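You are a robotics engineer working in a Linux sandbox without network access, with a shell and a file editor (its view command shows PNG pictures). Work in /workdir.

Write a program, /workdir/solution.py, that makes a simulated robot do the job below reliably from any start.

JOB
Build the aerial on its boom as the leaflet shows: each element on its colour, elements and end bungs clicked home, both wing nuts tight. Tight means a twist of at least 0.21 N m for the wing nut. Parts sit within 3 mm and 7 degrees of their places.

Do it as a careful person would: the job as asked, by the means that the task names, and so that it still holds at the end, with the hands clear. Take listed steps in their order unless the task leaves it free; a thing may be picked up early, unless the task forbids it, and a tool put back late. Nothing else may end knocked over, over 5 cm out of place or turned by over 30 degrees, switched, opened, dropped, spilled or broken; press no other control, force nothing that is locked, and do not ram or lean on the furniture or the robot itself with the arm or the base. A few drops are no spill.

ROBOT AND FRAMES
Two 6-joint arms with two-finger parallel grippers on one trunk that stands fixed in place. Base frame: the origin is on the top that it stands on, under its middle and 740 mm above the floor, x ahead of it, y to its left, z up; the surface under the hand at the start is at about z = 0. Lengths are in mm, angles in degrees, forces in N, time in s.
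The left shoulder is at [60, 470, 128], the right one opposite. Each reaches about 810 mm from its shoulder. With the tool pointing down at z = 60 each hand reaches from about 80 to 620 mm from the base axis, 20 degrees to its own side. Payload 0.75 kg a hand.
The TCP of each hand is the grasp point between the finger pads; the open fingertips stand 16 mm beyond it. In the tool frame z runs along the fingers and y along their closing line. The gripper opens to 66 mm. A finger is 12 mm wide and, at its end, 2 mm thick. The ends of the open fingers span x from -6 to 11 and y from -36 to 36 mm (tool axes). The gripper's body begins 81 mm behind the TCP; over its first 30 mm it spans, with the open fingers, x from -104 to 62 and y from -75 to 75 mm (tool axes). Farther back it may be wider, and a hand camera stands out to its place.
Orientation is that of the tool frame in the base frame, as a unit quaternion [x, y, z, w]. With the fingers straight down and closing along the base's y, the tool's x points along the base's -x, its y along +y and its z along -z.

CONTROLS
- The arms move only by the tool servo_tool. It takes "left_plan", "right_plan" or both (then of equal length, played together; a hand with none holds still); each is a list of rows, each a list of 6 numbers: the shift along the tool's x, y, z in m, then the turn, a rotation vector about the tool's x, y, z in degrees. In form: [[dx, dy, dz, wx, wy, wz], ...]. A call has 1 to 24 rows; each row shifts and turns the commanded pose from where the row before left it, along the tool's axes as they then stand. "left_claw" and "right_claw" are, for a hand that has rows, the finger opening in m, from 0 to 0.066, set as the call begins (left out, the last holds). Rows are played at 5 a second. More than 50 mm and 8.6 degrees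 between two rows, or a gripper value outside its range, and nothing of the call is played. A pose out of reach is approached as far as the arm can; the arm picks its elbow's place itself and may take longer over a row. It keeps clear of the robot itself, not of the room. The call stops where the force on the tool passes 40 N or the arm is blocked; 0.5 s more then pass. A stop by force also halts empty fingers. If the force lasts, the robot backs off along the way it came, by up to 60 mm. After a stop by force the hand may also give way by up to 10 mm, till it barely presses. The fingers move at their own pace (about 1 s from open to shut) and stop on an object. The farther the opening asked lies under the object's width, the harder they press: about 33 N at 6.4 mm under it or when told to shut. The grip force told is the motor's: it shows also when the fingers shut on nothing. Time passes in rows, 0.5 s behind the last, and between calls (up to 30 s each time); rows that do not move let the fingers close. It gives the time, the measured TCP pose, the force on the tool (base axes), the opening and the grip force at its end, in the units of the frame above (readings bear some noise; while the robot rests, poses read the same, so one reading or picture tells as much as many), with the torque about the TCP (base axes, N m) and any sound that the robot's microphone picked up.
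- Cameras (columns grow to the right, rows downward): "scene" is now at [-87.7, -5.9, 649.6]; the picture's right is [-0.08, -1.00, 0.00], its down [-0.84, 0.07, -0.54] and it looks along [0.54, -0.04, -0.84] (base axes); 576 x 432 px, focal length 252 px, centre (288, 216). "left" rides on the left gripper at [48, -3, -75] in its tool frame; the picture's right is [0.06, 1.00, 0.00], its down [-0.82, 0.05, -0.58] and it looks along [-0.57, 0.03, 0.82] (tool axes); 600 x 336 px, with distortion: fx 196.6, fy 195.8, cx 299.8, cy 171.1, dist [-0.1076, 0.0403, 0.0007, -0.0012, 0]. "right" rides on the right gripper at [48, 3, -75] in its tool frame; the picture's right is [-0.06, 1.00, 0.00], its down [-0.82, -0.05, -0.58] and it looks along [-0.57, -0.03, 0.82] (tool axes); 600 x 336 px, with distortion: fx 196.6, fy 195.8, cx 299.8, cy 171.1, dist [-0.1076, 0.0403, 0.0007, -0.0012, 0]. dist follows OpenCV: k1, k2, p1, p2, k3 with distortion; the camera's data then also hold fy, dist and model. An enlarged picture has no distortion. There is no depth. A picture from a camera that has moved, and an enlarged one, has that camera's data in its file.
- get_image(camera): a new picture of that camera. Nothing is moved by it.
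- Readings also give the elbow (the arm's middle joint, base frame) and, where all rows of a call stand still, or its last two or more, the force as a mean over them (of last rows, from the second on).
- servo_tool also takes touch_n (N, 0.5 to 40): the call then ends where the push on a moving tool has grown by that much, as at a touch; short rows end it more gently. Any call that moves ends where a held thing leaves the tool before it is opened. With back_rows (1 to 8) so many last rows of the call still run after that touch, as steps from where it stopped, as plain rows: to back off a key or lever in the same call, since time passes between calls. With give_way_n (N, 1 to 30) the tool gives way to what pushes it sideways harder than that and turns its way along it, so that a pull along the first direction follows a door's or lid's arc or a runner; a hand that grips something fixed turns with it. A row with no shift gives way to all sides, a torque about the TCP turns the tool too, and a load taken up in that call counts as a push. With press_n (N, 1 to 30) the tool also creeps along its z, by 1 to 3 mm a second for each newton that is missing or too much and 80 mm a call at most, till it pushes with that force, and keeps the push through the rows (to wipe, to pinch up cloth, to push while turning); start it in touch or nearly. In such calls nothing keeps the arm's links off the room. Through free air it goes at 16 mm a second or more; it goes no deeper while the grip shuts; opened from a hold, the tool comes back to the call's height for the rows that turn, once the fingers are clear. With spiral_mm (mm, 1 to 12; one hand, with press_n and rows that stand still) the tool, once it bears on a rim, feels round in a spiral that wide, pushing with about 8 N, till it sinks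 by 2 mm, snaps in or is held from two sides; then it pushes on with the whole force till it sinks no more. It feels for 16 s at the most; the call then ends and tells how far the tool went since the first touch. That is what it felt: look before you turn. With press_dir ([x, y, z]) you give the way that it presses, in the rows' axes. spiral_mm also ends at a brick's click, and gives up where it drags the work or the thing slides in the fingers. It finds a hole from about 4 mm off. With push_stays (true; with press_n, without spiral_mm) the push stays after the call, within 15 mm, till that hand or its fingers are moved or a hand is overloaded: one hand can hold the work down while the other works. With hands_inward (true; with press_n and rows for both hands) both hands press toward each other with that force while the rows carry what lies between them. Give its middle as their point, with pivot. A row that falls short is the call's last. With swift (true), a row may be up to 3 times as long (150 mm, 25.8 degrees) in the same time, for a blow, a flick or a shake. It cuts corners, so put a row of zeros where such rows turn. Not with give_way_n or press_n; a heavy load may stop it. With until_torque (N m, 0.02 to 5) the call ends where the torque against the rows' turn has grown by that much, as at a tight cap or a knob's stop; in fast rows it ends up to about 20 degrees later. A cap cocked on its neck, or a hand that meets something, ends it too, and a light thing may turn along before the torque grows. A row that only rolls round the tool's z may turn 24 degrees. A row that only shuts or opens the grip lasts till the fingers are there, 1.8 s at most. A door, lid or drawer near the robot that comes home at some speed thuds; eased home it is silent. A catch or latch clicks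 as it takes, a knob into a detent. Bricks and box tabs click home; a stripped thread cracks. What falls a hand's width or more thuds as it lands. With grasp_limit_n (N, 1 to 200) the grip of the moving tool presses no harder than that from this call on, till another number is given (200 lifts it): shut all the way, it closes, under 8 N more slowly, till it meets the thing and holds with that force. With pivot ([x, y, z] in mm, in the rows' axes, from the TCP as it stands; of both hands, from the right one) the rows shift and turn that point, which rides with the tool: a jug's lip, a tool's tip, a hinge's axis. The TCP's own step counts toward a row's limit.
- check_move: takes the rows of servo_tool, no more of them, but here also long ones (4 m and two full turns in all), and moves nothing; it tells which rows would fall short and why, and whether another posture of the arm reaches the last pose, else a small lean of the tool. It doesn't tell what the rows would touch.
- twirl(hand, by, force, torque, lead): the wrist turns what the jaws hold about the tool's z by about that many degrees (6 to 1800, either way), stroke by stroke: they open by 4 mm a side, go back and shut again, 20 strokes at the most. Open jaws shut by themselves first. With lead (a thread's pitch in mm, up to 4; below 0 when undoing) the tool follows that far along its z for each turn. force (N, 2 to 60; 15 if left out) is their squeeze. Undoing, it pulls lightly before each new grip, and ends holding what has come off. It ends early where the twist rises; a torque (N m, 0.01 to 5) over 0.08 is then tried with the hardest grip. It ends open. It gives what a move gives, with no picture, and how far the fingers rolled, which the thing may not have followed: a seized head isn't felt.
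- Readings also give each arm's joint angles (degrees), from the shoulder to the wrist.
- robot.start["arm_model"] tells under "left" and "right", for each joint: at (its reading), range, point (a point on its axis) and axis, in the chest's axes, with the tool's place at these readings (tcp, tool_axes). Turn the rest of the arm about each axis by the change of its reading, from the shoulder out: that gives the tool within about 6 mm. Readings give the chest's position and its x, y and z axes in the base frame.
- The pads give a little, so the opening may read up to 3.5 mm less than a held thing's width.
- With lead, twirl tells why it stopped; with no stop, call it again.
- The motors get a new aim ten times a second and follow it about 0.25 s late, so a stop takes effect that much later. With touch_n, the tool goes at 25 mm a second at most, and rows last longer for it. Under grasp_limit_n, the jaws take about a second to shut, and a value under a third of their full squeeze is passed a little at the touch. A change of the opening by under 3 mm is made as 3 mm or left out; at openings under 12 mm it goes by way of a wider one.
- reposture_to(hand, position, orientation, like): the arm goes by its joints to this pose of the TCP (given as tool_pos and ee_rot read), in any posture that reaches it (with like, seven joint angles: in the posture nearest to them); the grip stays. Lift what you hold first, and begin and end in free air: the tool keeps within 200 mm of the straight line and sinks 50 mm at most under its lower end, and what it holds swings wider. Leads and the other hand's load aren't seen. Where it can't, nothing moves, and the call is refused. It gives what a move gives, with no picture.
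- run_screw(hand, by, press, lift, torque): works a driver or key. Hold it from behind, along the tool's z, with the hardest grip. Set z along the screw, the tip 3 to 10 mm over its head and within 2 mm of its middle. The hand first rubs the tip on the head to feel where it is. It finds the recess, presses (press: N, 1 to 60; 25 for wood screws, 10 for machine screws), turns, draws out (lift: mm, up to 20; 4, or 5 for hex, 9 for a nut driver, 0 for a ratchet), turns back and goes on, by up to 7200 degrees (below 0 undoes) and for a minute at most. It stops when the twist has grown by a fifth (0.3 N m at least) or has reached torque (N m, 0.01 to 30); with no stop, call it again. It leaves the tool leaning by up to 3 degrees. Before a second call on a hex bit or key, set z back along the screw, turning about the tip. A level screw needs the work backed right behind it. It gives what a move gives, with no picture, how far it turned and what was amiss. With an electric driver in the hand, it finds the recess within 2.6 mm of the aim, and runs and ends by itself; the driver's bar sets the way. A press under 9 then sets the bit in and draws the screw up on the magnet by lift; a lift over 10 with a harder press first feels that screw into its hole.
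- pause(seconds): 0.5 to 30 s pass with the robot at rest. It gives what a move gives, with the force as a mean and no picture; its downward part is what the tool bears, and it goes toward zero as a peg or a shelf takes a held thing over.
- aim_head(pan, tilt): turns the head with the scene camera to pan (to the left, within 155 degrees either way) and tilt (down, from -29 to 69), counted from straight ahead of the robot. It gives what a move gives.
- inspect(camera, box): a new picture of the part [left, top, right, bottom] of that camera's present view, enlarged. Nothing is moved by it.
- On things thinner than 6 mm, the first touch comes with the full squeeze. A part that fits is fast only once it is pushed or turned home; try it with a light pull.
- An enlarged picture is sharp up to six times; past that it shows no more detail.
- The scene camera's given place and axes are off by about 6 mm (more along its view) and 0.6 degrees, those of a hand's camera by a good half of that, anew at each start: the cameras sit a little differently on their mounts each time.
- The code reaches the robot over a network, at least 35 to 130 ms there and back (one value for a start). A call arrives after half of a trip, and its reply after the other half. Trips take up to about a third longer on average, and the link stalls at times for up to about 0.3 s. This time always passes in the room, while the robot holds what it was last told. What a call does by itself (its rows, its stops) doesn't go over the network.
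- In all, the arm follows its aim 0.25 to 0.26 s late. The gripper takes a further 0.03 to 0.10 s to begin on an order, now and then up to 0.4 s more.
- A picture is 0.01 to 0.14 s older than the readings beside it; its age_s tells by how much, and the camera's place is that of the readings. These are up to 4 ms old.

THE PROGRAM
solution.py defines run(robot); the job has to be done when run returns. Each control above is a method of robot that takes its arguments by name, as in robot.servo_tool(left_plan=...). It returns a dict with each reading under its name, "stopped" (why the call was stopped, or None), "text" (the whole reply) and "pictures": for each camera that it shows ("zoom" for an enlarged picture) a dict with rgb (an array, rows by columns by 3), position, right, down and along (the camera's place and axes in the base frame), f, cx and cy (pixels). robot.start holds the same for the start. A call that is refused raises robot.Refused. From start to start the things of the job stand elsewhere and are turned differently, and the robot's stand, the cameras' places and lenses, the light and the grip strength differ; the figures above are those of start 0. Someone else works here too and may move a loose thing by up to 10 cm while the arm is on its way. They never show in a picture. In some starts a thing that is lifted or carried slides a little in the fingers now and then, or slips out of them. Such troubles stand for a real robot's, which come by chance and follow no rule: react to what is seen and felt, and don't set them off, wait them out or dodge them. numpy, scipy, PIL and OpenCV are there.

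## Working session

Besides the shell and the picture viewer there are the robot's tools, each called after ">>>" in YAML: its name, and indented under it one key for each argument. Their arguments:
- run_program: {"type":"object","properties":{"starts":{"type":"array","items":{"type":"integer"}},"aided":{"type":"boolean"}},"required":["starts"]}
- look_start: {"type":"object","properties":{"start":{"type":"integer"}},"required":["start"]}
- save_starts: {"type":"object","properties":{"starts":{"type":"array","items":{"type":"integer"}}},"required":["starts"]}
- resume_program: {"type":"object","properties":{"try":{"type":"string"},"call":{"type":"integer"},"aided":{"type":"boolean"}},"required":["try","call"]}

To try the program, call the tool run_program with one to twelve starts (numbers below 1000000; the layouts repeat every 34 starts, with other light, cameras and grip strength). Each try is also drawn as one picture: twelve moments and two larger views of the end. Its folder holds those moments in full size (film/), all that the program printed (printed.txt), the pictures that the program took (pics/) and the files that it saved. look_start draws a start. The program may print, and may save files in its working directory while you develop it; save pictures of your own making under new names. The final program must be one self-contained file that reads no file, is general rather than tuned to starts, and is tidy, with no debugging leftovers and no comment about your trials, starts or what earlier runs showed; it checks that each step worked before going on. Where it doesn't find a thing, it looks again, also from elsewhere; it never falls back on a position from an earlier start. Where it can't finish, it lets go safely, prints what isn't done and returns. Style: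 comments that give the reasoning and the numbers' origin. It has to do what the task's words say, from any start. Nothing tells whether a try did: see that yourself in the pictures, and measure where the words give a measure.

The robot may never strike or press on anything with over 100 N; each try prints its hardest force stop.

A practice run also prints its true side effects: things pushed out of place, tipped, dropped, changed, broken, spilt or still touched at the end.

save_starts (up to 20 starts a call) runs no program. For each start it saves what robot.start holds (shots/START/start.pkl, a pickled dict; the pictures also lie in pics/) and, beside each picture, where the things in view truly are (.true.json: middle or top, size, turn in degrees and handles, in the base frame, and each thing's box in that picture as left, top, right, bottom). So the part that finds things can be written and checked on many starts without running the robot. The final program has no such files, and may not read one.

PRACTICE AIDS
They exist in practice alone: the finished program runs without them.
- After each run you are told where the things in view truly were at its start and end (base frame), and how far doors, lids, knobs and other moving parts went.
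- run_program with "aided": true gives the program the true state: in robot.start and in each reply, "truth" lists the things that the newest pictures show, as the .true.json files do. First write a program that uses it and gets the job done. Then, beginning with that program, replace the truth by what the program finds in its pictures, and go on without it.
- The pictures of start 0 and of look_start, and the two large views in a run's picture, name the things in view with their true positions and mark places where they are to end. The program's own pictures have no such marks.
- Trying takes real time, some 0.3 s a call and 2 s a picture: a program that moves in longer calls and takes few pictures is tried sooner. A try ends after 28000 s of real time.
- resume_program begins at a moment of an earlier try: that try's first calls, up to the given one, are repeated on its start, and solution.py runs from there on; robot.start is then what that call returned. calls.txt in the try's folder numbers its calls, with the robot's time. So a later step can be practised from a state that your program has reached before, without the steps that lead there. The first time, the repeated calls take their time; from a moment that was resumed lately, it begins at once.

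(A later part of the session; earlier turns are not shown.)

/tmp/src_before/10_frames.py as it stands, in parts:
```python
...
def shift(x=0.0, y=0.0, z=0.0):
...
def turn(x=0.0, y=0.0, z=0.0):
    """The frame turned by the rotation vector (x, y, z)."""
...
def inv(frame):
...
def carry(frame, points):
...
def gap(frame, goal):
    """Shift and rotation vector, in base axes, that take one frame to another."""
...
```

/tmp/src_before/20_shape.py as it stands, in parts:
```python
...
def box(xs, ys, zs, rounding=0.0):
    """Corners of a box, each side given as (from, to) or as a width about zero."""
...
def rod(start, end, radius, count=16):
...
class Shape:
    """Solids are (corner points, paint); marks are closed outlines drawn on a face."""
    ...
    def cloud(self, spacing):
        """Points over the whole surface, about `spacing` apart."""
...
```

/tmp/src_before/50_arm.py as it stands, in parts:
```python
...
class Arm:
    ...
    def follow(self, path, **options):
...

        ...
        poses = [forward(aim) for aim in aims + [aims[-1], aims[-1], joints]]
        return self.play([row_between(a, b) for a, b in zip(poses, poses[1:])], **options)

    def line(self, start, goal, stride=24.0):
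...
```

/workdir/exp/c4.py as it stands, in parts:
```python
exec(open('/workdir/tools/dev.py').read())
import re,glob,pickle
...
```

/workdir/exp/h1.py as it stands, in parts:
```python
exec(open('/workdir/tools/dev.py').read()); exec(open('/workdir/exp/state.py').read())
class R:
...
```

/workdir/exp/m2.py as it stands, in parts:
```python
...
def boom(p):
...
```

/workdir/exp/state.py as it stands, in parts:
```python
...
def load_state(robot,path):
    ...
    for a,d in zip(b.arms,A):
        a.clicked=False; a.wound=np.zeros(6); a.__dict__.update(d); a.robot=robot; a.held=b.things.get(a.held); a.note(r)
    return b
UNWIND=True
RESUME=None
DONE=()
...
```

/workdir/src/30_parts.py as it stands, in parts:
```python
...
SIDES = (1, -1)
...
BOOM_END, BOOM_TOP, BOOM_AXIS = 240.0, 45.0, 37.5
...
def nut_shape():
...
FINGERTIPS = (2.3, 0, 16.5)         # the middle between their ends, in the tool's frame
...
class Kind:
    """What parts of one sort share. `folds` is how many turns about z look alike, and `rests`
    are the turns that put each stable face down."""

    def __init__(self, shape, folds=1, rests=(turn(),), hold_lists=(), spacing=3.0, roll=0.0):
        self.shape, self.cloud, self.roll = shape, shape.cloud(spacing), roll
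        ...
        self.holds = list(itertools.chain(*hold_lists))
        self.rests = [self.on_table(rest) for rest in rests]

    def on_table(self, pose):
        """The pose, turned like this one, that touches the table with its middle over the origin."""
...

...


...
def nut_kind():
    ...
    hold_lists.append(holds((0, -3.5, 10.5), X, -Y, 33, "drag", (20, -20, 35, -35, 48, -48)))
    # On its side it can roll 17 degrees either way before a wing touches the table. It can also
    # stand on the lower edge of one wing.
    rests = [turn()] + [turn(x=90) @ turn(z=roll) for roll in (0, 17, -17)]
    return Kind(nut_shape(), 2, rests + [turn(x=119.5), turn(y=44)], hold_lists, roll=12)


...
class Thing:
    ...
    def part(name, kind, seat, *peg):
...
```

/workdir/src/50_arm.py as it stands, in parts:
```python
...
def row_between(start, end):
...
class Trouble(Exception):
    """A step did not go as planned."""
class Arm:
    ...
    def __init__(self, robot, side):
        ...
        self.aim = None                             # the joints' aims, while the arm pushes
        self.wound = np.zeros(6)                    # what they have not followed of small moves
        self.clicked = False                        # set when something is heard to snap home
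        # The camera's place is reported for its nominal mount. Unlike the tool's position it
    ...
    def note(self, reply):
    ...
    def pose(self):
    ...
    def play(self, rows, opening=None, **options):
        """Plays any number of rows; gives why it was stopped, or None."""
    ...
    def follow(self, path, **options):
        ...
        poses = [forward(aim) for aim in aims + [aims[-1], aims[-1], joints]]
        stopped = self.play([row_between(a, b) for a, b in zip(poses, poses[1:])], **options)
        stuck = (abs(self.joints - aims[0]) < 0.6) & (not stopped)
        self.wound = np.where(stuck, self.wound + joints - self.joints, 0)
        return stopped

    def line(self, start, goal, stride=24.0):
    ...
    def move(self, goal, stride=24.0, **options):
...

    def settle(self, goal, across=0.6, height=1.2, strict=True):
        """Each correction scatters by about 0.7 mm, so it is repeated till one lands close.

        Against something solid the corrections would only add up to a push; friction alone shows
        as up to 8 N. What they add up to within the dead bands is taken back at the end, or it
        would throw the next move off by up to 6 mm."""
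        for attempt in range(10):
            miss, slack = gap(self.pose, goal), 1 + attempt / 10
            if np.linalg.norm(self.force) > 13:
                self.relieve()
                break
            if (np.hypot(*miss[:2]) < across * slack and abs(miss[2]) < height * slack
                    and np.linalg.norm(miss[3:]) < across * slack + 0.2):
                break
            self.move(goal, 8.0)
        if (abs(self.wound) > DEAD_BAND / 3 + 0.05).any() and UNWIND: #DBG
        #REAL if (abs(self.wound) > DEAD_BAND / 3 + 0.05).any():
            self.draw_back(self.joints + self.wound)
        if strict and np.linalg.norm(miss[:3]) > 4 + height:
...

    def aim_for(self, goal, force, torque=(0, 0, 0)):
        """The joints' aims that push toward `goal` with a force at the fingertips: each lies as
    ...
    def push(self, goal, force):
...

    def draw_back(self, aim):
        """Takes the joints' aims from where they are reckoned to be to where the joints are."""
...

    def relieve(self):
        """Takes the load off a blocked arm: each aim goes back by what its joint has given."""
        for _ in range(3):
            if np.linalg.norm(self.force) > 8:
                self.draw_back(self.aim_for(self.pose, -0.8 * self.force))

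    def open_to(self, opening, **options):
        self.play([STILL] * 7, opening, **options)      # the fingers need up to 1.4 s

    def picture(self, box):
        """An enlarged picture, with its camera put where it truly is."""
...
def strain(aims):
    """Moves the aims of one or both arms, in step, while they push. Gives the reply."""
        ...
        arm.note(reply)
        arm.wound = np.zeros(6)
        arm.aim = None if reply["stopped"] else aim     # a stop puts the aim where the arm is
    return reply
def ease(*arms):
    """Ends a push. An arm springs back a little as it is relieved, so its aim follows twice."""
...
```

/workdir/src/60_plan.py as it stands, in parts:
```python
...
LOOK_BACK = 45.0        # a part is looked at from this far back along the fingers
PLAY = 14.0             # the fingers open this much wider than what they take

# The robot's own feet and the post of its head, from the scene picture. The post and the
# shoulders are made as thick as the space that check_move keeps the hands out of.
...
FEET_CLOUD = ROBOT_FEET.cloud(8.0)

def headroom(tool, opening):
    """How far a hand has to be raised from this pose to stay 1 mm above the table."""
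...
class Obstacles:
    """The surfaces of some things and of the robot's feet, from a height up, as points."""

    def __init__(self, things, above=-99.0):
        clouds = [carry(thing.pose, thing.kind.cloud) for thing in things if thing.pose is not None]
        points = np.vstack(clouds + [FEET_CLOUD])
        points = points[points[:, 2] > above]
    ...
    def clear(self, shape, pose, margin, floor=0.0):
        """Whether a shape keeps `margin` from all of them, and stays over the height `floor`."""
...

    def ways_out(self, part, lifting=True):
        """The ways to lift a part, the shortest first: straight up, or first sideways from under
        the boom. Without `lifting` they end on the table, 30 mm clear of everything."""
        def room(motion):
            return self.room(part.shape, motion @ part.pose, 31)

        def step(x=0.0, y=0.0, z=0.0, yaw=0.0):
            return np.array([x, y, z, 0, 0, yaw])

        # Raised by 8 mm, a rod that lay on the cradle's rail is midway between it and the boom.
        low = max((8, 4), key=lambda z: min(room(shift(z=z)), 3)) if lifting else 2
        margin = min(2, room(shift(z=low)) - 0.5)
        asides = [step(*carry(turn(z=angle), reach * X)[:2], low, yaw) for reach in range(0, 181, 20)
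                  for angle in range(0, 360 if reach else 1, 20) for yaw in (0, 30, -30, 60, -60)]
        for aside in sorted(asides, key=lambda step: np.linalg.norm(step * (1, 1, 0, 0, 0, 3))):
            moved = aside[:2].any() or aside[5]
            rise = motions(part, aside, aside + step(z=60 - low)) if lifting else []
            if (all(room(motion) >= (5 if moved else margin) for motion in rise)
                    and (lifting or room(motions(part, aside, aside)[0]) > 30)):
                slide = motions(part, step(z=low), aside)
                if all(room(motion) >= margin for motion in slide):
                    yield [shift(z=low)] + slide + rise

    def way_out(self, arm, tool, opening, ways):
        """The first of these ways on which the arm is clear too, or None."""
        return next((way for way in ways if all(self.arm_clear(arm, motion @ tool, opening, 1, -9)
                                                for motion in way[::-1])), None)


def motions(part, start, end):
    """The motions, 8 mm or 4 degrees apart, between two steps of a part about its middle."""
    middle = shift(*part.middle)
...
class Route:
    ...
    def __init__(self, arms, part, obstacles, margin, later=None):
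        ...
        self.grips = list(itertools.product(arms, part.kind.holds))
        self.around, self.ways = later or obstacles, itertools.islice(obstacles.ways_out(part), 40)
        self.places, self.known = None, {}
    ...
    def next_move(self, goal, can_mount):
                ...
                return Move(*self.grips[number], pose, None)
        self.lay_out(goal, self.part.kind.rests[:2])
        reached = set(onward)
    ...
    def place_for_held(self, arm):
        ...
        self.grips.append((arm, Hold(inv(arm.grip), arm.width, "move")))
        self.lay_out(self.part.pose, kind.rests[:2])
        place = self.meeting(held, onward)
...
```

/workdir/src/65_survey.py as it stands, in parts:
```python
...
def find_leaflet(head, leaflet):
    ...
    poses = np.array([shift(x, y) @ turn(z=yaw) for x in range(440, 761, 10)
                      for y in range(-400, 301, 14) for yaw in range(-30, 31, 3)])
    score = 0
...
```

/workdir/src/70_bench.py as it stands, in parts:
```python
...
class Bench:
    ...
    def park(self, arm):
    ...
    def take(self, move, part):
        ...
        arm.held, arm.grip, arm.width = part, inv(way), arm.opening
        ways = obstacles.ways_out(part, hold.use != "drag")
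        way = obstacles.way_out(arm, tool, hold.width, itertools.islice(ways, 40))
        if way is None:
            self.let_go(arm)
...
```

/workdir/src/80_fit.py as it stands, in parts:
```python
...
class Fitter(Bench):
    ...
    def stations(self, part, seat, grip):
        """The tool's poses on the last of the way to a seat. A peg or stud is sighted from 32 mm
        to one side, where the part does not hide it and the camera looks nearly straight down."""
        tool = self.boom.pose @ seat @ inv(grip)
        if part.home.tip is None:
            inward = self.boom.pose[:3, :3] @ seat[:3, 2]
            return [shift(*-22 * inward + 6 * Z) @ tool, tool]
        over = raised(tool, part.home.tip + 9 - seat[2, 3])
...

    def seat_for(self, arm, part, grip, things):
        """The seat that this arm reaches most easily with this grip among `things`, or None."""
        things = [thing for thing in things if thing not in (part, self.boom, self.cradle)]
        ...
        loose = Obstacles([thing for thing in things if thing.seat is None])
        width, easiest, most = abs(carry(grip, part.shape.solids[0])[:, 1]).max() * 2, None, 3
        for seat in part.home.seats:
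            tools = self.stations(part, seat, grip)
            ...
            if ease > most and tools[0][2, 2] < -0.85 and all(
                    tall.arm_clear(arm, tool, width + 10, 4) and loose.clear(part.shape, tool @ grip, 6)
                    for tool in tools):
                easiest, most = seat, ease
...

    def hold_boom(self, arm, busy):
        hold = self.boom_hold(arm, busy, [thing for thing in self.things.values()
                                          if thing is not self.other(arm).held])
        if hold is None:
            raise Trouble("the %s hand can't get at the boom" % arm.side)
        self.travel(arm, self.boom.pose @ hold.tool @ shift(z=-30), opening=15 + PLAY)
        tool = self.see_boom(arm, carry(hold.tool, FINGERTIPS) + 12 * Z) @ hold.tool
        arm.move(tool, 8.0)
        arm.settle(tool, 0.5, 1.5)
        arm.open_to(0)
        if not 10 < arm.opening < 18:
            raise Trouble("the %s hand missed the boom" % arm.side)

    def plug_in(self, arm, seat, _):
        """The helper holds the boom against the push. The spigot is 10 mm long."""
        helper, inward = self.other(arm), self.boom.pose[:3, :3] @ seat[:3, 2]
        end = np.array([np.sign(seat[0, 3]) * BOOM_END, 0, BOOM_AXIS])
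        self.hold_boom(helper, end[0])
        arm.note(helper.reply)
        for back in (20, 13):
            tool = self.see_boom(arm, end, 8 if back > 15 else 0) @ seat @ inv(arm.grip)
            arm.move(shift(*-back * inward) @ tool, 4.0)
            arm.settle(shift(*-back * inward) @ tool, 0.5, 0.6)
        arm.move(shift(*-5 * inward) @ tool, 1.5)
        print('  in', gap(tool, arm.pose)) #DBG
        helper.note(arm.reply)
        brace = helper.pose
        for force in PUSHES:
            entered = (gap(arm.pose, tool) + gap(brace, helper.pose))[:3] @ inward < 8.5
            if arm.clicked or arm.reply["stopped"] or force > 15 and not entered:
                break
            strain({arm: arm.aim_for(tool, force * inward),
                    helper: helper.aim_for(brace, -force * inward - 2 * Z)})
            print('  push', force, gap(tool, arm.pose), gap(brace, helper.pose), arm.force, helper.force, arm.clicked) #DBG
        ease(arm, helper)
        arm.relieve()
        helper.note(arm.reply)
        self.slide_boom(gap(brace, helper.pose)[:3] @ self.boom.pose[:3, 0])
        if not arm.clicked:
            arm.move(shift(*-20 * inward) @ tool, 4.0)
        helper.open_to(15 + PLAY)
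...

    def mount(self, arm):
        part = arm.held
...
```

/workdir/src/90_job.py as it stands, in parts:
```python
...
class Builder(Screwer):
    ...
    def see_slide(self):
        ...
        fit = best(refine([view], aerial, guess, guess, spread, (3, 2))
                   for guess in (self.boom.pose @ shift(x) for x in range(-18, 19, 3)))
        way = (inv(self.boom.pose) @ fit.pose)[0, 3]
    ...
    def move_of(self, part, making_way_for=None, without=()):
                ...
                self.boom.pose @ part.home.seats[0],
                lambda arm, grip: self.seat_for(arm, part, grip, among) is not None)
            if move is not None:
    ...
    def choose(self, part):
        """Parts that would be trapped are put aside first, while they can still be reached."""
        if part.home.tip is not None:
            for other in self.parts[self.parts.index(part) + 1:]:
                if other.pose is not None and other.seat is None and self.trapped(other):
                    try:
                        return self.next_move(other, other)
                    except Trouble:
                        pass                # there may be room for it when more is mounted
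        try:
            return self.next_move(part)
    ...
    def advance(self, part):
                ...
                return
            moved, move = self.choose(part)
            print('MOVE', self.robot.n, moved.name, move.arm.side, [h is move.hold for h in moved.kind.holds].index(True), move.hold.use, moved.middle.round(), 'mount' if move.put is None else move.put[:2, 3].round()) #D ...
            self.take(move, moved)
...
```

```bash
cd /workdir && cp -r src /tmp/src_ctx12 && python3 - <<'E'
import sys; sys.path.insert(0,'/workdir/tools')
from ed import *
edit('src/50_arm.py',
'''        self.wound = np.zeros(6)                    # what they have not followed of small moves
''','',
'''        stopped = self.play([row_between(a, b) for a, b in zip(poses, poses[1:])], **options)
        stuck = (abs(self.joints - aims[0]) < 0.6) & (not stopped)
        self.wound = np.where(stuck, self.wound + joints - self.joints, 0)
        return stopped
''','''        return self.play([row_between(a, b) for a, b in zip(poses, poses[1:])], **options)
''',
'''        arm.wound = np.zeros(6)
''','')
swap('src/50_arm.py','    def settle(','    def aim_for(','''    def settle(self, goal, across=0.6, height=1.2, strict=True):
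        """Each correction scatters by about 0.7 mm, so it is repeated till one lands close.

        Against something solid the corrections would only add up to a push; friction alone shows
        as up to 8 N."""
        for attempt in range(10):
            miss, slack = gap(self.pose, goal), 1 + attempt / 10
            if np.linalg.norm(self.force) > 13:
                self.relieve()
                break
            if (np.hypot(*miss[:2]) < across * slack and abs(miss[2]) < height * slack
                    and np.linalg.norm(miss[3:]) < across * slack + 0.2):
                return
            self.move(goal, 8.0)
        if strict and np.linalg.norm(miss[:3]) > 4 + height:
            raise Trouble("something is in the way of the %s hand" % self.side)

''')
swap('src/50_arm.py','    def draw_back(','    def open_to(','''    def relieve(self):
        """Takes the load off a blocked arm: each aim goes back by what its joint has given."""
        for _ in range(3):
            if np.linalg.norm(self.force) > 8:
                self.aim = self.aim_for(self.pose, -0.8 * self.force)
                strain({self: self.joints})
                self.aim = None

''')
edit('exp/state.py','a.wound=np.zeros(6); ','','UNWIND=True\n','')
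E
cat exp/dbg.py | head -60; cat tools/pl.sh; cat exp/p2.py; cat exp/e31.py | head -60
```

```text
import os
np.set_printoptions(precision=2, suppress=True, linewidth=200)
_dbg=[0]
def debug_view(view,items,label):
    im=view.rgb.copy()
    for n,(shape,pose) in enumerate(items):
        for u in Outline(view,shape,pose,spacing=4,limit=1500).pixels:
            x,y=np.round(u).astype(int); im[y,x]=[(0,255,0),(255,0,255),(0,255,255),(255,255,0)][n%4]
    _dbg[0]+=1; cv2.putText(im,'%d %s'%(_dbg[0],label),(3,14),0,.5,(255,255,0),1)
    cv2.imwrite('v%03d.jpg'%_dbg[0],im[...,::-1],[1,88]); print('[v%d]'%_dbg[0],end='')
    if KEEP_VIEWS: pickle.dump(dict(label=label,rgb=cv2.imencode('.png',view.rgb)[1],focal=view.focal,centre=view.centre,frame=view.frame,pose=items[0][1],blockers=[(s.solids,p,m) for s,p,m in view.blockers]),open('v%03d.pkl'%_dbg[0],'wb'))
KEEP_VIEWS=True
import pickle, re
class Spy:
    """logs every call"""
    KNOWN=('tool_pos','ee_rot','wrist_force','torque','gripper_width','gripper_force','joint angles','elbow','chest','head pan','time','text','pictures','stopped','truth','joints allow','mean force','stops so far')
    def __init__(s,robot):
        s._r=robot; s.start=robot.start; s.Refused=robot.Refused; s.n=0; s.f=open('log.txt','w'); s.loud=False; s.truth={}; s.t=0
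    def __getattr__(s,name):
        fn=getattr(s._r,name)
        def call(**kw):
            r=fn(**kw); s.n+=1
            o={k:(len(v) if k.endswith('plan') else np.round(v,3).tolist() if isinstance(v,(float,list,tuple,np.ndarray)) else v) for k,v in kw.items()}
            line='#%d [%.0f] %s %s'%(s.n,_time.time()-_t0,name,o)
            sides=[h for h in('left','right') if h+'_plan' in kw or kw.get('hand')==h]
            for h in sides:
                line+=' t=%.0f p=%s q=%s F=%s T=%s w=%.1f g=%.0f'%(r['time'],np.array(r[h+'_tool_pos']),np.array(r[h+'_joint angles']),np.array(r.get(h+'_mean force',r[h+'_wrist_force'])),np.array(r[h+'_torque']),r[h+'_gripper_width'],r[h+'_gripper_force'])
            extra={k:v for k,v in r.items() if not any(x in k for x in s.KNOWN) and k not in('age_s',)}
            if extra: line+=' EXTRA %s'%extra
            if r.get('stopped'): line+=' STOP '+r['stopped']
            told=[l for l in r['text'].split('\n') if not re.match(r'(time|left|right|chest|head pan|truth|stops so|stopped)',l.strip())] if name not in('inspect','get_image') else []
            told=[l for l in told if l.strip() and not re.match(r'\s*(played|all) ',l)]
            s.f.write(line+' | '+' / '.join(told)[:600]+'\n'); s.f.flush()
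            if s.loud and name not in('inspect','get_image') or 'passed its limit' in (r.get('stopped') or ''): print('   ',line,'|',' / '.join(told)[:400])
            s.last=r; s.t=r.get('time',s.t)
            return r
        return call
#!/bin/bash
cd /workdir; export OMP_NUM_THREADS=1 OPENBLAS_NUM_THREADS=1
(python3 exp/p2.py 0 1 2 3 4 5 6 7 8 9 > /tmp/o1.txt 2>&1 &  python3 exp/p2.py 10 11 12 13 14 15 16 17 18 19 > /tmp/o2.txt 2>&1; wait); cat /tmp/o1.txt /tmp/o2.txt
"""dry run of the job's planning on surveyed layouts"""
exec(open('/workdir/exp/off.py').read())
import io,contextlib
def dry(st,verbose=True):
    P=pickle.load(open(f'/workdir/exp/sv{st}.pkl','rb')); b=Builder.__new__(Builder); b.things=all_things(); b.arms=[fake_arm(s) for s in('left','right')]
    b.parts=[t for t in b.things.values() if t.home]; b.boom,b.cradle=b.things['boom'],b.things['cradle']
    for k,p in P.items(): b.things[k].pose=p
    out=[]; T=time.time(); n=0
    for part in b.parts:
        if part.pose is None: part.seat=part.home.seats[0]; b.slide_boom(0); continue
        for it in range(12):
            t=time.time()
            try: moved,m=b.choose(part)
            except Trouble as e: pickle.dump({k:(t.pose,t.seat) for k,t in b.things.items()},open('/tmp/fail%d_%s.pkl'%(st,part.name.replace(' ','_')),'wb')); out.append('FAIL %s'%e); part.seat=part.home.seats[0]; b.slide_boom(0); break
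            n+=1; arm=m.arm; note=''
            moved.pose=m.taken; tool=m.taken@m.hold.tool; arm.opening=66; arm.joints=arm.joints_for(shift(250,470*arm.sign,300)@DOWN)
            if b.way_to(arm,tool@shift(z=-LOOK_BACK),opening=0) is None:
                arm.opening=m.hold.width+PLAY
                if b.way_to(arm,tool@shift(z=-LOOK_BACK)) is None: note+='!noway'
            ob=b.obstacles(moved); w=ob.way_out(arm,tool,m.hold.width,ob.ways_out(moved,m.hold.use!='drag')); arm.held,arm.grip,arm.opening=moved,inv(m.hold.tool),m.hold.width
            if leeway(arm.joints_for(w[-1]@tool))<-4: note+='!liftreach'
            arm.joints=arm.joints_for(w[-1]@tool)
            if m.put is None:
                seat=b.seat_for(arm,part,arm.grip,b.things.values()); goal=b.stations(part,seat,arm.grip)[0]
            else: goal=raised(m.put,45)@inv(arm.grip)
            if '!lift' not in note and b.way_to(arm,goal) is None: note+='!nocarry'
            arm.held=None
            out.append('%s:%s%d%s%s%s%s'%(moved.name.replace('first ','1').replace('second ','2')[:3],arm.side[0],[h is m.hold for h in moved.kind.holds].index(True),'f'*(m.hold.use=='free'),'~'*bool(np.hypot(*(w[-1]@tool-tool)[:2,3])>1 or w[-1][0,0]<.99)+'D'*(m.hold.use=='drag'),'*' if m.put is None else '>(%d,%d)'%tuple(m.put[:2,3]),note)+('[%.0fs]'%(time.time()-t) if time.time()-t>8 else ''))
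            if m.put is None: part.seat=seat; b.slide_boom(0); break
            moved.pose=m.put
        else: out.append('LOOP'); part.seat=part.home.seats[0]; b.slide_boom(0)
    print(st,n,'moves %.0fs'%(time.time()-T),' '.join(out),flush=True)
if __name__=='__main__':
    for st in map(int,sys.argv[1:]): dry(st)
def run(robot):
    robot = Spy(robot)
    b = load_state(robot, RESUME)
    rng = np.random.default_rng(0)
    for arm in b.arms:
        part = b.parts[0 if arm.sign < 0 else 1]
        grip = inv(part.kind.holds[0].tool)
        seat = b.seat_for(arm, part, grip, [])if False else None
        cands = [(min(leeway(arm.joints_for(b.boom.pose @ s @ inv(grip))), 40), k) for k, s in enumerate(part.home.seats) if (b.boom.pose @ s @ inv(grip))[2, 2] < -0.85]
        seat = part.home.seats[max(cands)[1]]
        inward = b.boom.pose[:3, :3] @ seat[:3, 2]
        b.call_on(arm)
        for dx in (0, -90):
            base = shift(dx, 0, 45) @ b.boom.pose @ seat @ inv(grip)
            b.travel(arm, shift(*-32 * inward) @ base)
            print(arm.side, dx, arm.joints.round())
            for variant in 'ABC':
                for rep in range(4):
                    tool = shift(*rng.normal(0, 1.0, 3)) @ base
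                    at = lambda back: shift(*-back * inward) @ tool
                    arm.move(raised(at(32), 25), 8.0); arm.move(at(32), 8.0)
                    out = []
                    def log(back):
                        g = gap(at(back), arm.pose); out.append('%g:(%.1f %.1f %.1f)' % (back, g[0], g[1], g[2]))
                    if variant == 'A':
                        for back in (20, 13):
                            arm.move(at(back), 4.0); arm.settle(at(back), 0.5, 0.6); log(back)
                        arm.move(at(8), 1.5); log(8)
                    else:
                        for back in ((22, 19, 16, 13, 10.5, 8) if variant == 'B' else (22, 18, 16, 14, 12, 10, 8)):
                            arm.move(at(back), 4.0); log(back)
                    print(' ', variant, ' '.join(out))
```

```bash
cd /workdir && for s in 43 53 48 44 41; do echo == $s; grep -n -E "Trying again|Stopped|Not done|While" runs/043_start$s/printed.txt | head -20; done
```

```text
== 43
91:Trying again: the red element is not where it was
205:Trying again: right hand out of reach, approached as far as the arm can
210:Trying again: right hand out of reach, approached as far as the arm can
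216:Trying again: right hand out of reach, approached as far as the arm can
221:Trying again: right hand out of reach, approached as far as the arm can
235:Trying again: right hand out of reach, approached as far as the arm can
236:Stopped: debug limit
238:Not done: white element, dipole, block, cover, reflector, first nut, second nut
== 53
99:Trying again: the boom can't be made out
205:Trying again: the green element is not where it was
299:Trying again: the white element does not go home
321:Trying again: the white element sits too deep in the fingers
344:Trying again: the white element sits too deep in the fingers
372:Trying again: the white element does not go home
400:Trying again: the white element does not go home
401:Stopped: debug limit
406:Not done: white element, dipole, block, cover, reflector, first nut, second nut
== 48
89:Trying again: the second bung lies otherwise than it seemed
224:Trying again: the green element can't be mounted as it is held
313:Trying again: stopped in row 8 (left hand): the held thing left the tool; the commanded pose is now the measured one
352:Trying again: no hand can get at the block
357:Trying again: no hand can get at the block
362:Trying again: no hand can get at the block
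367:Trying again: no hand can get at the block
372:Trying again: no hand can get at the block
373:Stopped: debug limit
375:Not done: block, cover, reflector, first nut, second nut
== 44
89:Trying again: the boom can't be made out
121:Trying again: the boom can't be made out
153:Trying again: the boom can't be made out
170:Trying again: the boom can't be made out
187:Trying again: the boom can't be made out
188:Stopped: debug limit
193:Not done: second bung, red element, yellow element, green element, blue element, white element, dipole, block, cover, reflector, first nut, second nut
== 41
52:Trying again: the first bung can't be mounted as it is held
84:Trying again: stopped in row 8 (left hand): the held thing left the tool; the commanded pose is now the measured one
124:Trying again: the boom can't be made out
141:Trying again: the boom can't be made out
158:Trying again: the boom can't be made out
190:Trying again: the boom can't be made out
191:Stopped: debug limit
196:Not done: second bung, red element, yellow element, green element, blue element, white element, dipole, block, cover, reflector, first nut, second nut
```

```bash
cd /workdir && python3 - <<'E'
import sys; sys.path.insert(0,'/workdir/tools')
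from ed import *
# --- 3: shoulder bulge
swap('src/60_plan.py',"# The robot's own feet","def headroom",'''# The robot's own feet and the post of its head, from the scene picture. The robot keeps its hands
# farther from its shoulders than they are thick; check_move gave that size.
ROBOT_FEET = Shape([(rod((0, 0, 0), (0, 0, 30), 48), "black"),
                    (rod((0, 0, 0), (-60, 0, 400), 36), "black")]
                   + [(solid, "black") for y in (470, -470) for solid in (
                       rod((60, y, 0), (60, y, 10), 103), rod((60, y, 0), (60, y, 165), 85),
                       box((-150, 60), (y - 60, y + 60), (0, 80)))])
SHOULDERS = Shape([(rod((60, y, 95), (60, y, 165), 116), "") for y in (470, -470)])
ROBOT_CLOUD = np.vstack([ROBOT_FEET.cloud(8.0), SHOULDERS.cloud(8.0)])


''')
edit('src/60_plan.py','clouds + [FEET_CLOUD]','clouds + [ROBOT_CLOUD]',
"The surfaces of some things and of the robot's feet,","The surfaces of some things and of the robot,",
'itertools.islice(obstacles.ways_out(part), 40)','obstacles.ways_out(part)',
'self.part.kind.rests[:2]','self.part.kind.lays','self.lay_out(self.part.pose, kind.rests[:2])','self.lay_out(self.part.pose, kind.lays)')
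# --- 6: ways out
swap('src/60_plan.py','    def ways_out(','    def way_out(','''    def ways_out(self, part, lifting=True):
        """The ways to lift a part, the shortest first: straight up, or first sideways from under
        the boom. Without `lifting` they end on the table, 30 mm clear of everything."""
        def room(motion):
            return self.room(part.shape, motion @ part.pose, 31)

        def step(x=0.0, y=0.0, z=0.0, yaw=0.0):
            return np.array([x, y, z, 0, 0, yaw])

        def ways(low):
            margin = min(2, room(shift(z=low)) - 0.5)
            asides = [step(*carry(turn(z=angle), reach * X)[:2], low, yaw)
                      for reach in range(0, 181, 20) for angle in range(0, 360 if reach else 1, 20)
                      for yaw in (0, 30, -30, 60, -60)]
            for aside in sorted(asides, key=lambda step: np.linalg.norm(step * (1, 1, 0, 0, 0, 3))):
                moved = aside[:2].any() or aside[5]
                rise = motions(part, aside, aside + step(z=60 - low)) if lifting else []
                if (all(room(motion) >= (5 if moved else margin) for motion in rise)
                        and (lifting or room(motions(part, aside, aside)[0]) > 30)):
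                    slide = motions(part, step(z=low), aside)
                    if all(room(motion) >= margin for motion in slide):
                        yield [shift(z=low)] + slide + rise

        if not lifting:
            return ways(2)
        # Raised by 8 mm, a rod that lay on the cradle's rail is midway between it and the boom.
        # Fingers that reach under the boom may have no room for that.
        roomy = max((8, 4), key=lambda z: min(room(shift(z=z)), 3))
        return itertools.chain(*(itertools.islice(ways(low), 40) for low in (roomy, 2)))

''')
edit('src/70_bench.py','''        ways = obstacles.ways_out(part, hold.use != "drag")
        way = obstacles.way_out(arm, tool, hold.width, itertools.islice(ways, 40))
''','''        way = obstacles.way_out(arm, tool, hold.width, obstacles.ways_out(part, hold.use != "drag"))
''')
# --- 5: nut rests
edit('src/30_parts.py','''are the turns that put each stable face down."""

    def __init__(self, shape, folds=1, rests=(turn(),), hold_lists=(), spacing=3.0, roll=0.0):''',
'''are the turns that put each stable face down; the hands lay it on the first `lays` of these."""

    def __init__(self, shape, folds=1, rests=(turn(),), hold_lists=(), spacing=3.0, roll=0.0, lays=2):''',
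'''        self.rests = [self.on_table(rest) for rest in rests]
''','''        self.rests = [self.on_table(rest) for rest in rests]
        self.lays = self.rests[:lays]
''',
'''    # On its side it can roll 17 degrees either way before a wing touches the table. It can also
    # stand on the lower edge of one wing.
    rests = [turn()] + [turn(x=90) @ turn(z=roll) for roll in (0, 17, -17)]
    return Kind(nut_shape(), 2, rests + [turn(x=119.5), turn(y=44)], hold_lists, roll=12)''',
'''    # On its side it mostly rolls, by 17 degrees either way, till a wing touches the table. It can
    # also stand on the lower edge of one wing.
    rests = [turn()] + [turn(x=90) @ turn(z=roll) for roll in (17, -17, 0)]
    return Kind(nut_shape(), 2, rests + [turn(x=119.5), turn(y=44)], hold_lists, roll=12, lays=3)''')
# --- 1, 2, 4
edit('src/80_fit.py','''to one side, where the part does not hide it and the camera looks nearly straight down."""''',
'''to one side, where the part does not hide it and the camera looks nearly straight down.
        A bung leaves the boom's mouth in sight from as far back."""''',
'return [shift(*-22 * inward + 6 * Z) @ tool, tool]','return [shift(*-32 * inward) @ tool, tool]',
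'''    def seat_for(self, arm, part, grip, things):
        """The seat that this arm reaches most easily with this grip among `things`, or None."""''',
'''    def seat_for(self, arm, part, grip, things, spare=0):
        """The seat that this arm reaches most easily with this grip among `things`, or None.
        A plan keeps some mm and degrees to `spare`, as no part is gripped just as planned."""''',
'''        width, easiest, most = abs(carry(grip, part.shape.solids[0])[:, 1]).max() * 2, None, 3
''','''        width, easiest, most = abs(carry(grip, part.shape.solids[0])[:, 1]).max() * 2, None, 1 + spare
''',
'''                    tall.arm_clear(arm, tool, width + 10, 4) and loose.clear(part.shape, tool @ grip, 6)
                    for tool in tools):''','''                    tall.arm_clear(arm, tool, width + 10, 2 + spare)
                    and loose.clear(part.shape, tool @ grip, 4 + spare) for tool in tools):''')
swap('src/80_fit.py','    def hold_boom(','    def mount(','''    def hold_boom(self, arm, busy):
        hold = self.boom_hold(arm, busy, [thing for thing in self.things.values()
                                          if thing is not self.other(arm).held])
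        if hold is None:
            raise Trouble("the %s hand can't get at the boom" % arm.side)
        self.travel(arm, self.boom.pose @ hold.tool @ shift(z=-30), opening=15 + PLAY)
        # A bare stretch of the boom tells nothing of its slide, so none is searched for.
        tool = self.see_boom(arm, carry(hold.tool, FINGERTIPS) + 12 * Z, 0) @ hold.tool
        arm.move(tool, 8.0)
        arm.settle(tool, 0.5, 1.5)
        arm.open_to(0)
        if not 10 < arm.opening < 18:
            raise Trouble("the %s hand missed the boom" % arm.side)

    def release_boom(self, arm, taken_at):
        self.slide_boom(gap(taken_at, arm.pose)[:3] @ self.boom.pose[:3, 0])
        arm.open_to(15 + PLAY)
        arm.move(arm.pose @ shift(z=-LOOK_BACK), 10.0)

    def centre_boom(self):
        """Slides the boom back if it has come within 3 mm of either end of its play."""
        if np.linalg.norm(self.way_to_middle(40)) < 6:
            return
        for arm, busy in itertools.product(self.arms, SIDES):
            if self.boom_hold(arm, busy, self.things.values()):
                self.call_on(arm)
                self.hold_boom(arm, busy)
                taken_at = arm.pose
                arm.move(shift(*self.way_to_middle(40)) @ taken_at, 2.0)
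                print('  centred', self.way_to_middle(40), gap(taken_at, arm.pose), arm.force) #DBG
                self.release_boom(arm, taken_at)
                return self.park(arm)

    def plug_in(self, arm, seat, _):
        """The helper holds the boom against the push. Steps of 3 mm keep the joints moving one
        way, which steers the spigot to 0.6 mm. It is 10 mm long and rubs for the last 9."""
        helper, inward = self.other(arm), self.boom.pose[:3, :3] @ seat[:3, 2]
        end = np.array([np.sign(seat[0, 3]) * BOOM_END, 0, BOOM_AXIS])
        self.hold_boom(helper, end[0])
        arm.note(helper.reply)
        for reach, backs in ((12, (25, 22, 19)), (0, (16, 13, 10.5, 8))):
            tool = self.see_boom(arm, end, reach) @ seat @ inv(arm.grip)
            for back in backs:
                arm.move(shift(*-back * inward) @ tool, 4.0)
                print('  in', back, gap(shift(*-back * inward) @ tool, arm.pose)[:3], arm.force) #DBG
        helper.note(arm.reply)
        brace = helper.pose
        for force in range(4, 32, 3):
            back = gap(arm.pose, tool)[:3] @ inward
            short = back + gap(brace, helper.pose)[:3] @ inward
            # From 28 N on the grips slip, so a spigot that bears on the rim is given up before.
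            on_rim = short > 7.5 and -arm.force @ inward > 21
            if arm.clicked or arm.reply["stopped"] or on_rim or short < -3:
                break
            strain({arm: arm.aim_for(shift(*-back * inward) @ tool, force * inward),
                    helper: helper.aim_for(brace, -force * inward - 2 * Z)})
            print('  push', force, gap(tool, arm.pose), gap(brace, helper.pose), arm.force, helper.force, arm.clicked) #DBG
        ease(arm, helper)
        arm.relieve()
        if not arm.clicked:
            arm.move(shift(*-20 * inward) @ arm.pose, 4.0)
        helper.note(arm.reply)
        self.release_boom(helper, brace)
        arm.note(helper.reply)
        return arm.clicked

''')
edit('src/90_job.py','range(-18, 19, 3)','range(-30, 31, 3)',
'self.seat_for(arm, part, grip, among) is not None','self.seat_for(arm, part, grip, among, spare=2) is not None',
'''        if part.home.tip is not None:
            for other in self.parts[self.parts.index(part) + 1:]:
                if other.pose is not None and other.seat is None and self.trapped(other):
                    try:
                        return self.next_move(other, other)
                    except Trouble:
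                        pass                # there may be room for it when more is mounted
''','''        for other in self.parts[self.parts.index(part) + 1:]:
            if other.pose is not None and other.seat is None and self.trapped(other):
                try:
                    return self.next_move(other, other)
                except Trouble:
                    pass                    # there may be room for it when more is mounted
''',
'''            moved, move = self.choose(part)
''','''            self.centre_boom()
            moved, move = self.choose(part)
''')
E
(timeout 570 tools/pl.sh 2>&1 | cut -c1-520)
```

```text
0 29 moves 35s 1bu:r10>(302,-140) 1bu:r0* 2bu:l12>(170,40) 2bu:l10>(180,33) 2bu:l0* red:r10>(500,-500) red:r0* yel:r0* gre:r12>(506,-189) gre:r10>(440,-410) gre:r0* blu:r12>(212,-200) blu:r10>(200,-200) blu:r0* whi:r22>(254,-399) whi:r11>(260,-410) whi:r0* ref:l5>(243,92) dip:l0>(260,-20) dip:r0* blo:r0* cov:r0* ref:l0* 1nu:r12>(170,-70) 1nu:r10>(170,-80) 1nu:r0* 2nu:r17>(504,-282) 2nu:r10>(170,-80) 2nu:l0*
1 26 moves 29s gre:r12~>(272,-140) blo:r10>(230,160) cov:l0>(140,100) 1bu:l10>(332,40) 1bu:r5* 2bu:l10>(272,40) 2bu:l0* red:r0* yel:r10~>(500,-260) yel:r0* gre:r10>(260,-140) gre:r0* blu:r11>(110,-230) blu:r0* whi:l12>(159,-14) whi:r10>(170,-20) whi:r0* dip:l0* blo:l0* cov:l0* ref:l0* 1nu:r12>(470,-310) 1nu:r10>(230,-80) 1nu:l0* 2nu:r29>(200,-80) 2nu:l0*
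2 25 moves 30s blo:l10>(440,100) 1nu:r35>(149,-170) 2nu:r17>(170,-239) 1bu:r10>(240,-43) 1bu:r0* 2bu:r10>(176,-60) 2bu:l5* red:r10>(470,-500) red:r0* yel:r10>(230,-200) yel:r0* gre:r10>(440,-320) gre:r0* blu:r0* whi:r19f>(219,-374) whi:r11>(230,-350) whi:r0* dip:l0* blo:l0* cov:r0* ref:l0* 1nu:r28>(110,-140) 1nu:r0* 2nu:r10>(140,-80) 2nu:l0*
3 26 moves 32s blo:r0>(230,-50) 1nu:r43f>(170,90) 1bu:r11>(296,-150) 1bu:r0* ref:l5>(470,234) 2bu:l10>(260,172) 2bu:l0* red:r10>(320,-470) red:r0* yel:r10>(260,-290) yel:r0* gre:r24f~>(506,-279) gre:r11>(500,-290) gre:r0* blu:r10>(500,-350) blu:r0* whi:r0* dip:l0* blo:l0* cov:r0>(230,-80) cov:l0* ref:l0* 1nu:l28>(170,100) 1nu:l0* 2nu:r11>(140,-80) 2nu:l0*
4 27 moves 32s gre:r24f~>(194,-30) 1bu:l10>(300,33) 1bu:r5* 2bu:l10>(260,117) 2bu:l5* red:r10>(500,-380) red:r0* yel:r12>(459,-194) yel:r10>(500,-170) yel:r0* gre:l10>(200,-20) gre:r0* blu:r10>(320,-470) blu:r0* whi:r11>(170,-290) whi:r0* dip:l0* blo:r0>(200,-50) blo:l0* cov:r10~>(230,-80) cov:l0* ref:l5* 1nu:r11>(200,-80) 1nu:l0* 2nu:r12>(500,-250) 2nu:r10>(230,-80) 2nu:l0*
5 28 moves 38s blo:r0>(200,-20) 2nu:r12>(102,125) 1bu:l10>(260,-182) 1bu:r0* 2bu:r10>(236,200) 2bu:l0* red:r12>(290,-308) red:r10>(290,-320) red:r0* yel:r10>(140,-170) yel:r0* gre:r12>(270,-164) gre:r11>(260,-170) gre:r0* blu:r11>(440,-350) blu:r0* whi:r11>(110,-260) whi:r0* dip:l2f~>(260,130) dip:l0* blo:l0* cov:r10>(140,-80) cov:l0* ref:l0* 1nu:r11>(200,-50) 1nu:l0* 2nu:l10>(110,130) 2nu:l0*
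6 30 moves 32s cov:r0>(230,-110) 1bu:r12>(260,-230) 1bu:r10>(260,-217) 1bu:r0* ref:l0>(418,206) 2bu:l10>(127,-20) 2bu:l0* red:r22>(296,-450) red:r11>(290,-440) red:r0* yel:r10>(500,-410) yel:r0* gre:r10>(500,-320) gre:r0* blu:r12>(480,-494) blu:r11>(470,-500) blu:r0* whi:r10>(170,-260) whi:r0* dip:l0>(230,70) dip:r0* blo:r0* cov:r0* ref:l0* 1nu:r24f>(200,-160) 1nu:r11>(200,-170) 1nu:r0* 2nu:r12>(230,-329) 2nu:r10>(170,-80) 2nu:l0*
7 29 moves 39s blo:r0>(170,40) 2nu:r57~D>(227,-444) 1bu:r10>(272,40) 1bu:r0* 2bu:l10>(163,-60) 2bu:l0* red:r11>(380,-350) red:r0* yel:r12>(434,-159) yel:r10>(410,-350) yel:r0* gre:r12>(242,-260) gre:r10>(230,-260) gre:r0* blu:r25f>(200,-332) blu:r11>(200,-320) blu:r0* whi:r10>(470,-230) whi:r0* dip:l0~* blo:l0* cov:r0>(110,-110) cov:l0* ref:l0* 1nu:r29>(110,-110) 1nu:l0* 2nu:r21f>(255,-417) 2nu:r10>(140,-80) 2nu:l0*
8 28 moves 35s gre:r32f~>(210,-104) blo:r0>(410,-20) 1bu:l10>(103,-90) 1bu:r0* 2bu:l12>(170,40) 2bu:l10>(170,142) 2bu:l0* red:r10>(320,-500) red:r0* yel:r17>(99,-254) yel:r11>(110,-260) yel:r0* gre:r10>(140,-260) gre:r0* blu:r10>(440,-410) blu:r0* whi:r12>(386,-279) whi:r11>(380,-290) whi:r0* dip:l0* blo:r0* cov:r0* ref:l0* 1nu:r22f>(410,-250) 1nu:r10>(380,-320) 1nu:r0* 2nu:r11>(110,-80)!nocarry 2nu:l0*
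9 27 moves 30s 1bu:l10>(159,93) 1bu:r5* 2bu:r10>(223,80) 2bu:l0* red:r11>(200,-320) red:r0* yel:r0* gre:r14f>(392,-350) gre:r11>(380,-350) gre:r0* blu:r17>(506,-369) blu:r10>(500,-380) blu:r0* whi:r12>(290,-428) whi:r11>(290,-440) whi:r0* dip:l6f~>(470,160) dip:l0* blo:l0* cov:r0>(230,-80) cov:l0* ref:l0* 1nu:r12>(470,-280) 1nu:r10>(230,-80) 1nu:l0* 2nu:r29>(200,-80) 2nu:l0*
10 27 moves 30s blo:r0>(200,-170) cov:r0>(230,-290) 1nu:r25f>(162,125) 1bu:r10>(296,-120) 1bu:r0* 2bu:r10>(236,-60) 2bu:l5* red:r10>(410,-380) red:r0* yel:r11>(260,-500) yel:r0* gre:r10>(470,-350) gre:r0* blu:r10>(470,-500) blu:r0* whi:r12>(254,-399) whi:r11>(260,-410) whi:r0* dip:l0* blo:r0* cov:r0* ref:l5* 1nu:l10>(170,130) 1nu:l0* 2nu:r14f>(470,-340) 2nu:r10>(200,-80) 2nu:l0*
11 29 moves 33s gre:r17>(212,-230) 1nu:r12>(105,-162) 1bu:l10>(210,63) 1bu:r5* ref:l0>(290,204) 2bu:r10>(240,3) 2bu:l0* red:r12>(350,-512) red:r10>(380,-500) red:r0* yel:r10>(500,-380) yel:r0* gre:r10>(200,-230) gre:r0* blu:r11>(320,-500) blu:r0* whi:r10>(290,-410) whi:r0* dip:l0>(200,70) dip:r0* blo:l0>(260,70) blo:r0* cov:r0* ref:l0* 1nu:r10>(110,-170) 1nu:r0* 2nu:r25f>(400,-500) 2nu:r11>(170,-80) 2nu:l0*
12 26 moves 26s gre:l32f~>(134,-9) 1bu:l10>(97,100) 1bu:r5* 2bu:l10>(210,153) 2bu:l0* red:r10>(260,-290) red:r0* yel:r10>(410,-320) yel:r0* gre:r11>(140,-20) gre:r0* blu:r41f~>(212,-140) blu:r10>(200,-140) blu:r0* whi:r11>(350,-500) whi:r0* dip:l1f>(230,370) dip:l0* blo:l0* cov:r0>(110,-110) cov:l0* ref:l0* 1nu:r29>(170,-80) 1nu:l0* 2nu:r11>(110,-110) 2nu:l0*
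13 26 moves 26s cov:r0>(440,-290) 1nu:r17>(207,-144) 1bu:r10>(176,-60) 1bu:r0* 2bu:r11>(240,-26) 2bu:l0* red:r12>(236,-240) red:r11>(230,-230) red:r0* yel:r11>(350,-440) yel:r0* gre:r10>(500,-410) gre:r0* blu:r22>(122,-260) blu:r11>(110,-260) blu:r0* whi:r10>(320,-500) whi:r0* dip:l0* blo:r0* cov:r0* ref:l0* 1nu:r10>(170,-140) 1nu:r0* 2nu:r29>(170,-80) 2nu:l0*
14 25 moves 24s gre:r32f~>(236,-60) 1bu:r10>(300,-193) 1bu:r5* 2bu:r10>(223,80) 2bu:l0* red:r12>(510,-494) red:r11>(500,-500) red:r0* yel:r11>(320,-470) yel:r0* gre:r10>(230,-50) gre:r0* whi:r10>(470,-500) whi:r0* dip:l0>(260,70) dip:r0* blo:r10~>(470,-380) blo:r0* cov:r0* ref:l5* 1nu:r32f>(237,-264) 1nu:r28>(230,-260) 1nu:r0* 2nu:r29>(170,-80) 2nu:l0*
15 29 moves 34s cov:l0>(110,100) 1bu:r10>(103,-150) 1bu:r0* 2bu:l11>(182,220) 2bu:l0* red:r12>(122,-200) red:r10>(110,-200) red:r0* yel:r12>(320,-368) yel:r10>(320,-380) yel:r0* gre:r17>(374,-309) gre:r10>(380,-320) gre:r0* blu:r12~>(182,-230) blu:r10>(170,-230) blu:r0* whi:r23>(284,-429) whi:r11>(290,-440) whi:r0* dip:l0* blo:r0* cov:l0* ref:l0* 1nu:r12>(410,-430) 1nu:r10>(410,-440) 1nu:r0* 2nu:r11>(110,-80) 2nu:l0*
16 25 moves 23s yel:r0>(290,-320) 1bu:l10>(260,57) 1bu:r0* 2bu:r10>(193,20) 2bu:l0* red:r10>(440,-500) red:r0* yel:r0* gre:r17>(506,-279) gre:r10>(500,-290) gre:r0* blu:r11>(260,-470) blu:r0* whi:r11>(440,-380) whi:r0* dip:l0* blo:l0* cov:r11>(200,-80) cov:l0* ref:l0* 1nu:r29~>(200,-80) 1nu:l0* 2nu:r17>(102,-75) 2nu:r11>(110,-80) 2nu:l0*
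17 26 moves 28s whi:r0>(470,-350) 2nu:r12>(200,-209) 1bu:r10>(300,-116) 1bu:r0* 2bu:l10>(240,-26) 2bu:l0* red:r10>(290,-470) red:r0* yel:r10>(440,-470) yel:r0* gre:r17>(464,-219) gre:r10>(290,-260) gre:r0* blu:r11>(350,-500) blu:r0* whi:r0* dip:l0>(170,100) dip:r0* blo:r0* cov:r10>(200,-320) cov:r0* ref:l0* 1nu:r29>(170,-80) 1nu:r0* 2nu:r10>(170,-80) 2nu:l0*
18 25 moves 24s 2nu:r12>(135,-237) 1bu:l10>(240,63) 1bu:r5* 2bu:l10>(270,-26) 2bu:l0* red:r10>(350,-500) red:r0* yel:r10~>(260,-140) yel:r0* gre:r12>(386,-399) gre:r10>(380,-410) gre:r0* blu:r11>(470,-440) blu:r0* whi:r11>(260,-410) whi:r0* dip:l0* blo:r0* cov:l0* ref:l0* 1nu:r12>(230,-209) 1nu:r10>(230,-200) 1nu:r0* 2nu:r10>(200,-80) 2nu:l0*
19 27 moves 22s 2nu:r17>(230,-329) 1bu:r11>(260,-67) 1bu:r5* 2bu:l10>(270,3) 2bu:l0* red:r10>(260,-80) red:r0* yel:r12>(470,-398) yel:r10>(470,-410) yel:r0* gre:r10>(350,-470) gre:r0* blu:r11>(500,-500) blu:r0* whi:r11>(260,-440) whi:r0* dip:l0>(260,10) dip:r0* blo:r0* cov:l0>(260,70) cov:r0* ref:l0* 1nu:r40f>(130,-260) 1nu:r28>(140,-260) 1nu:r0* 2nu:r10>(170,-80) 2nu:l0*
```

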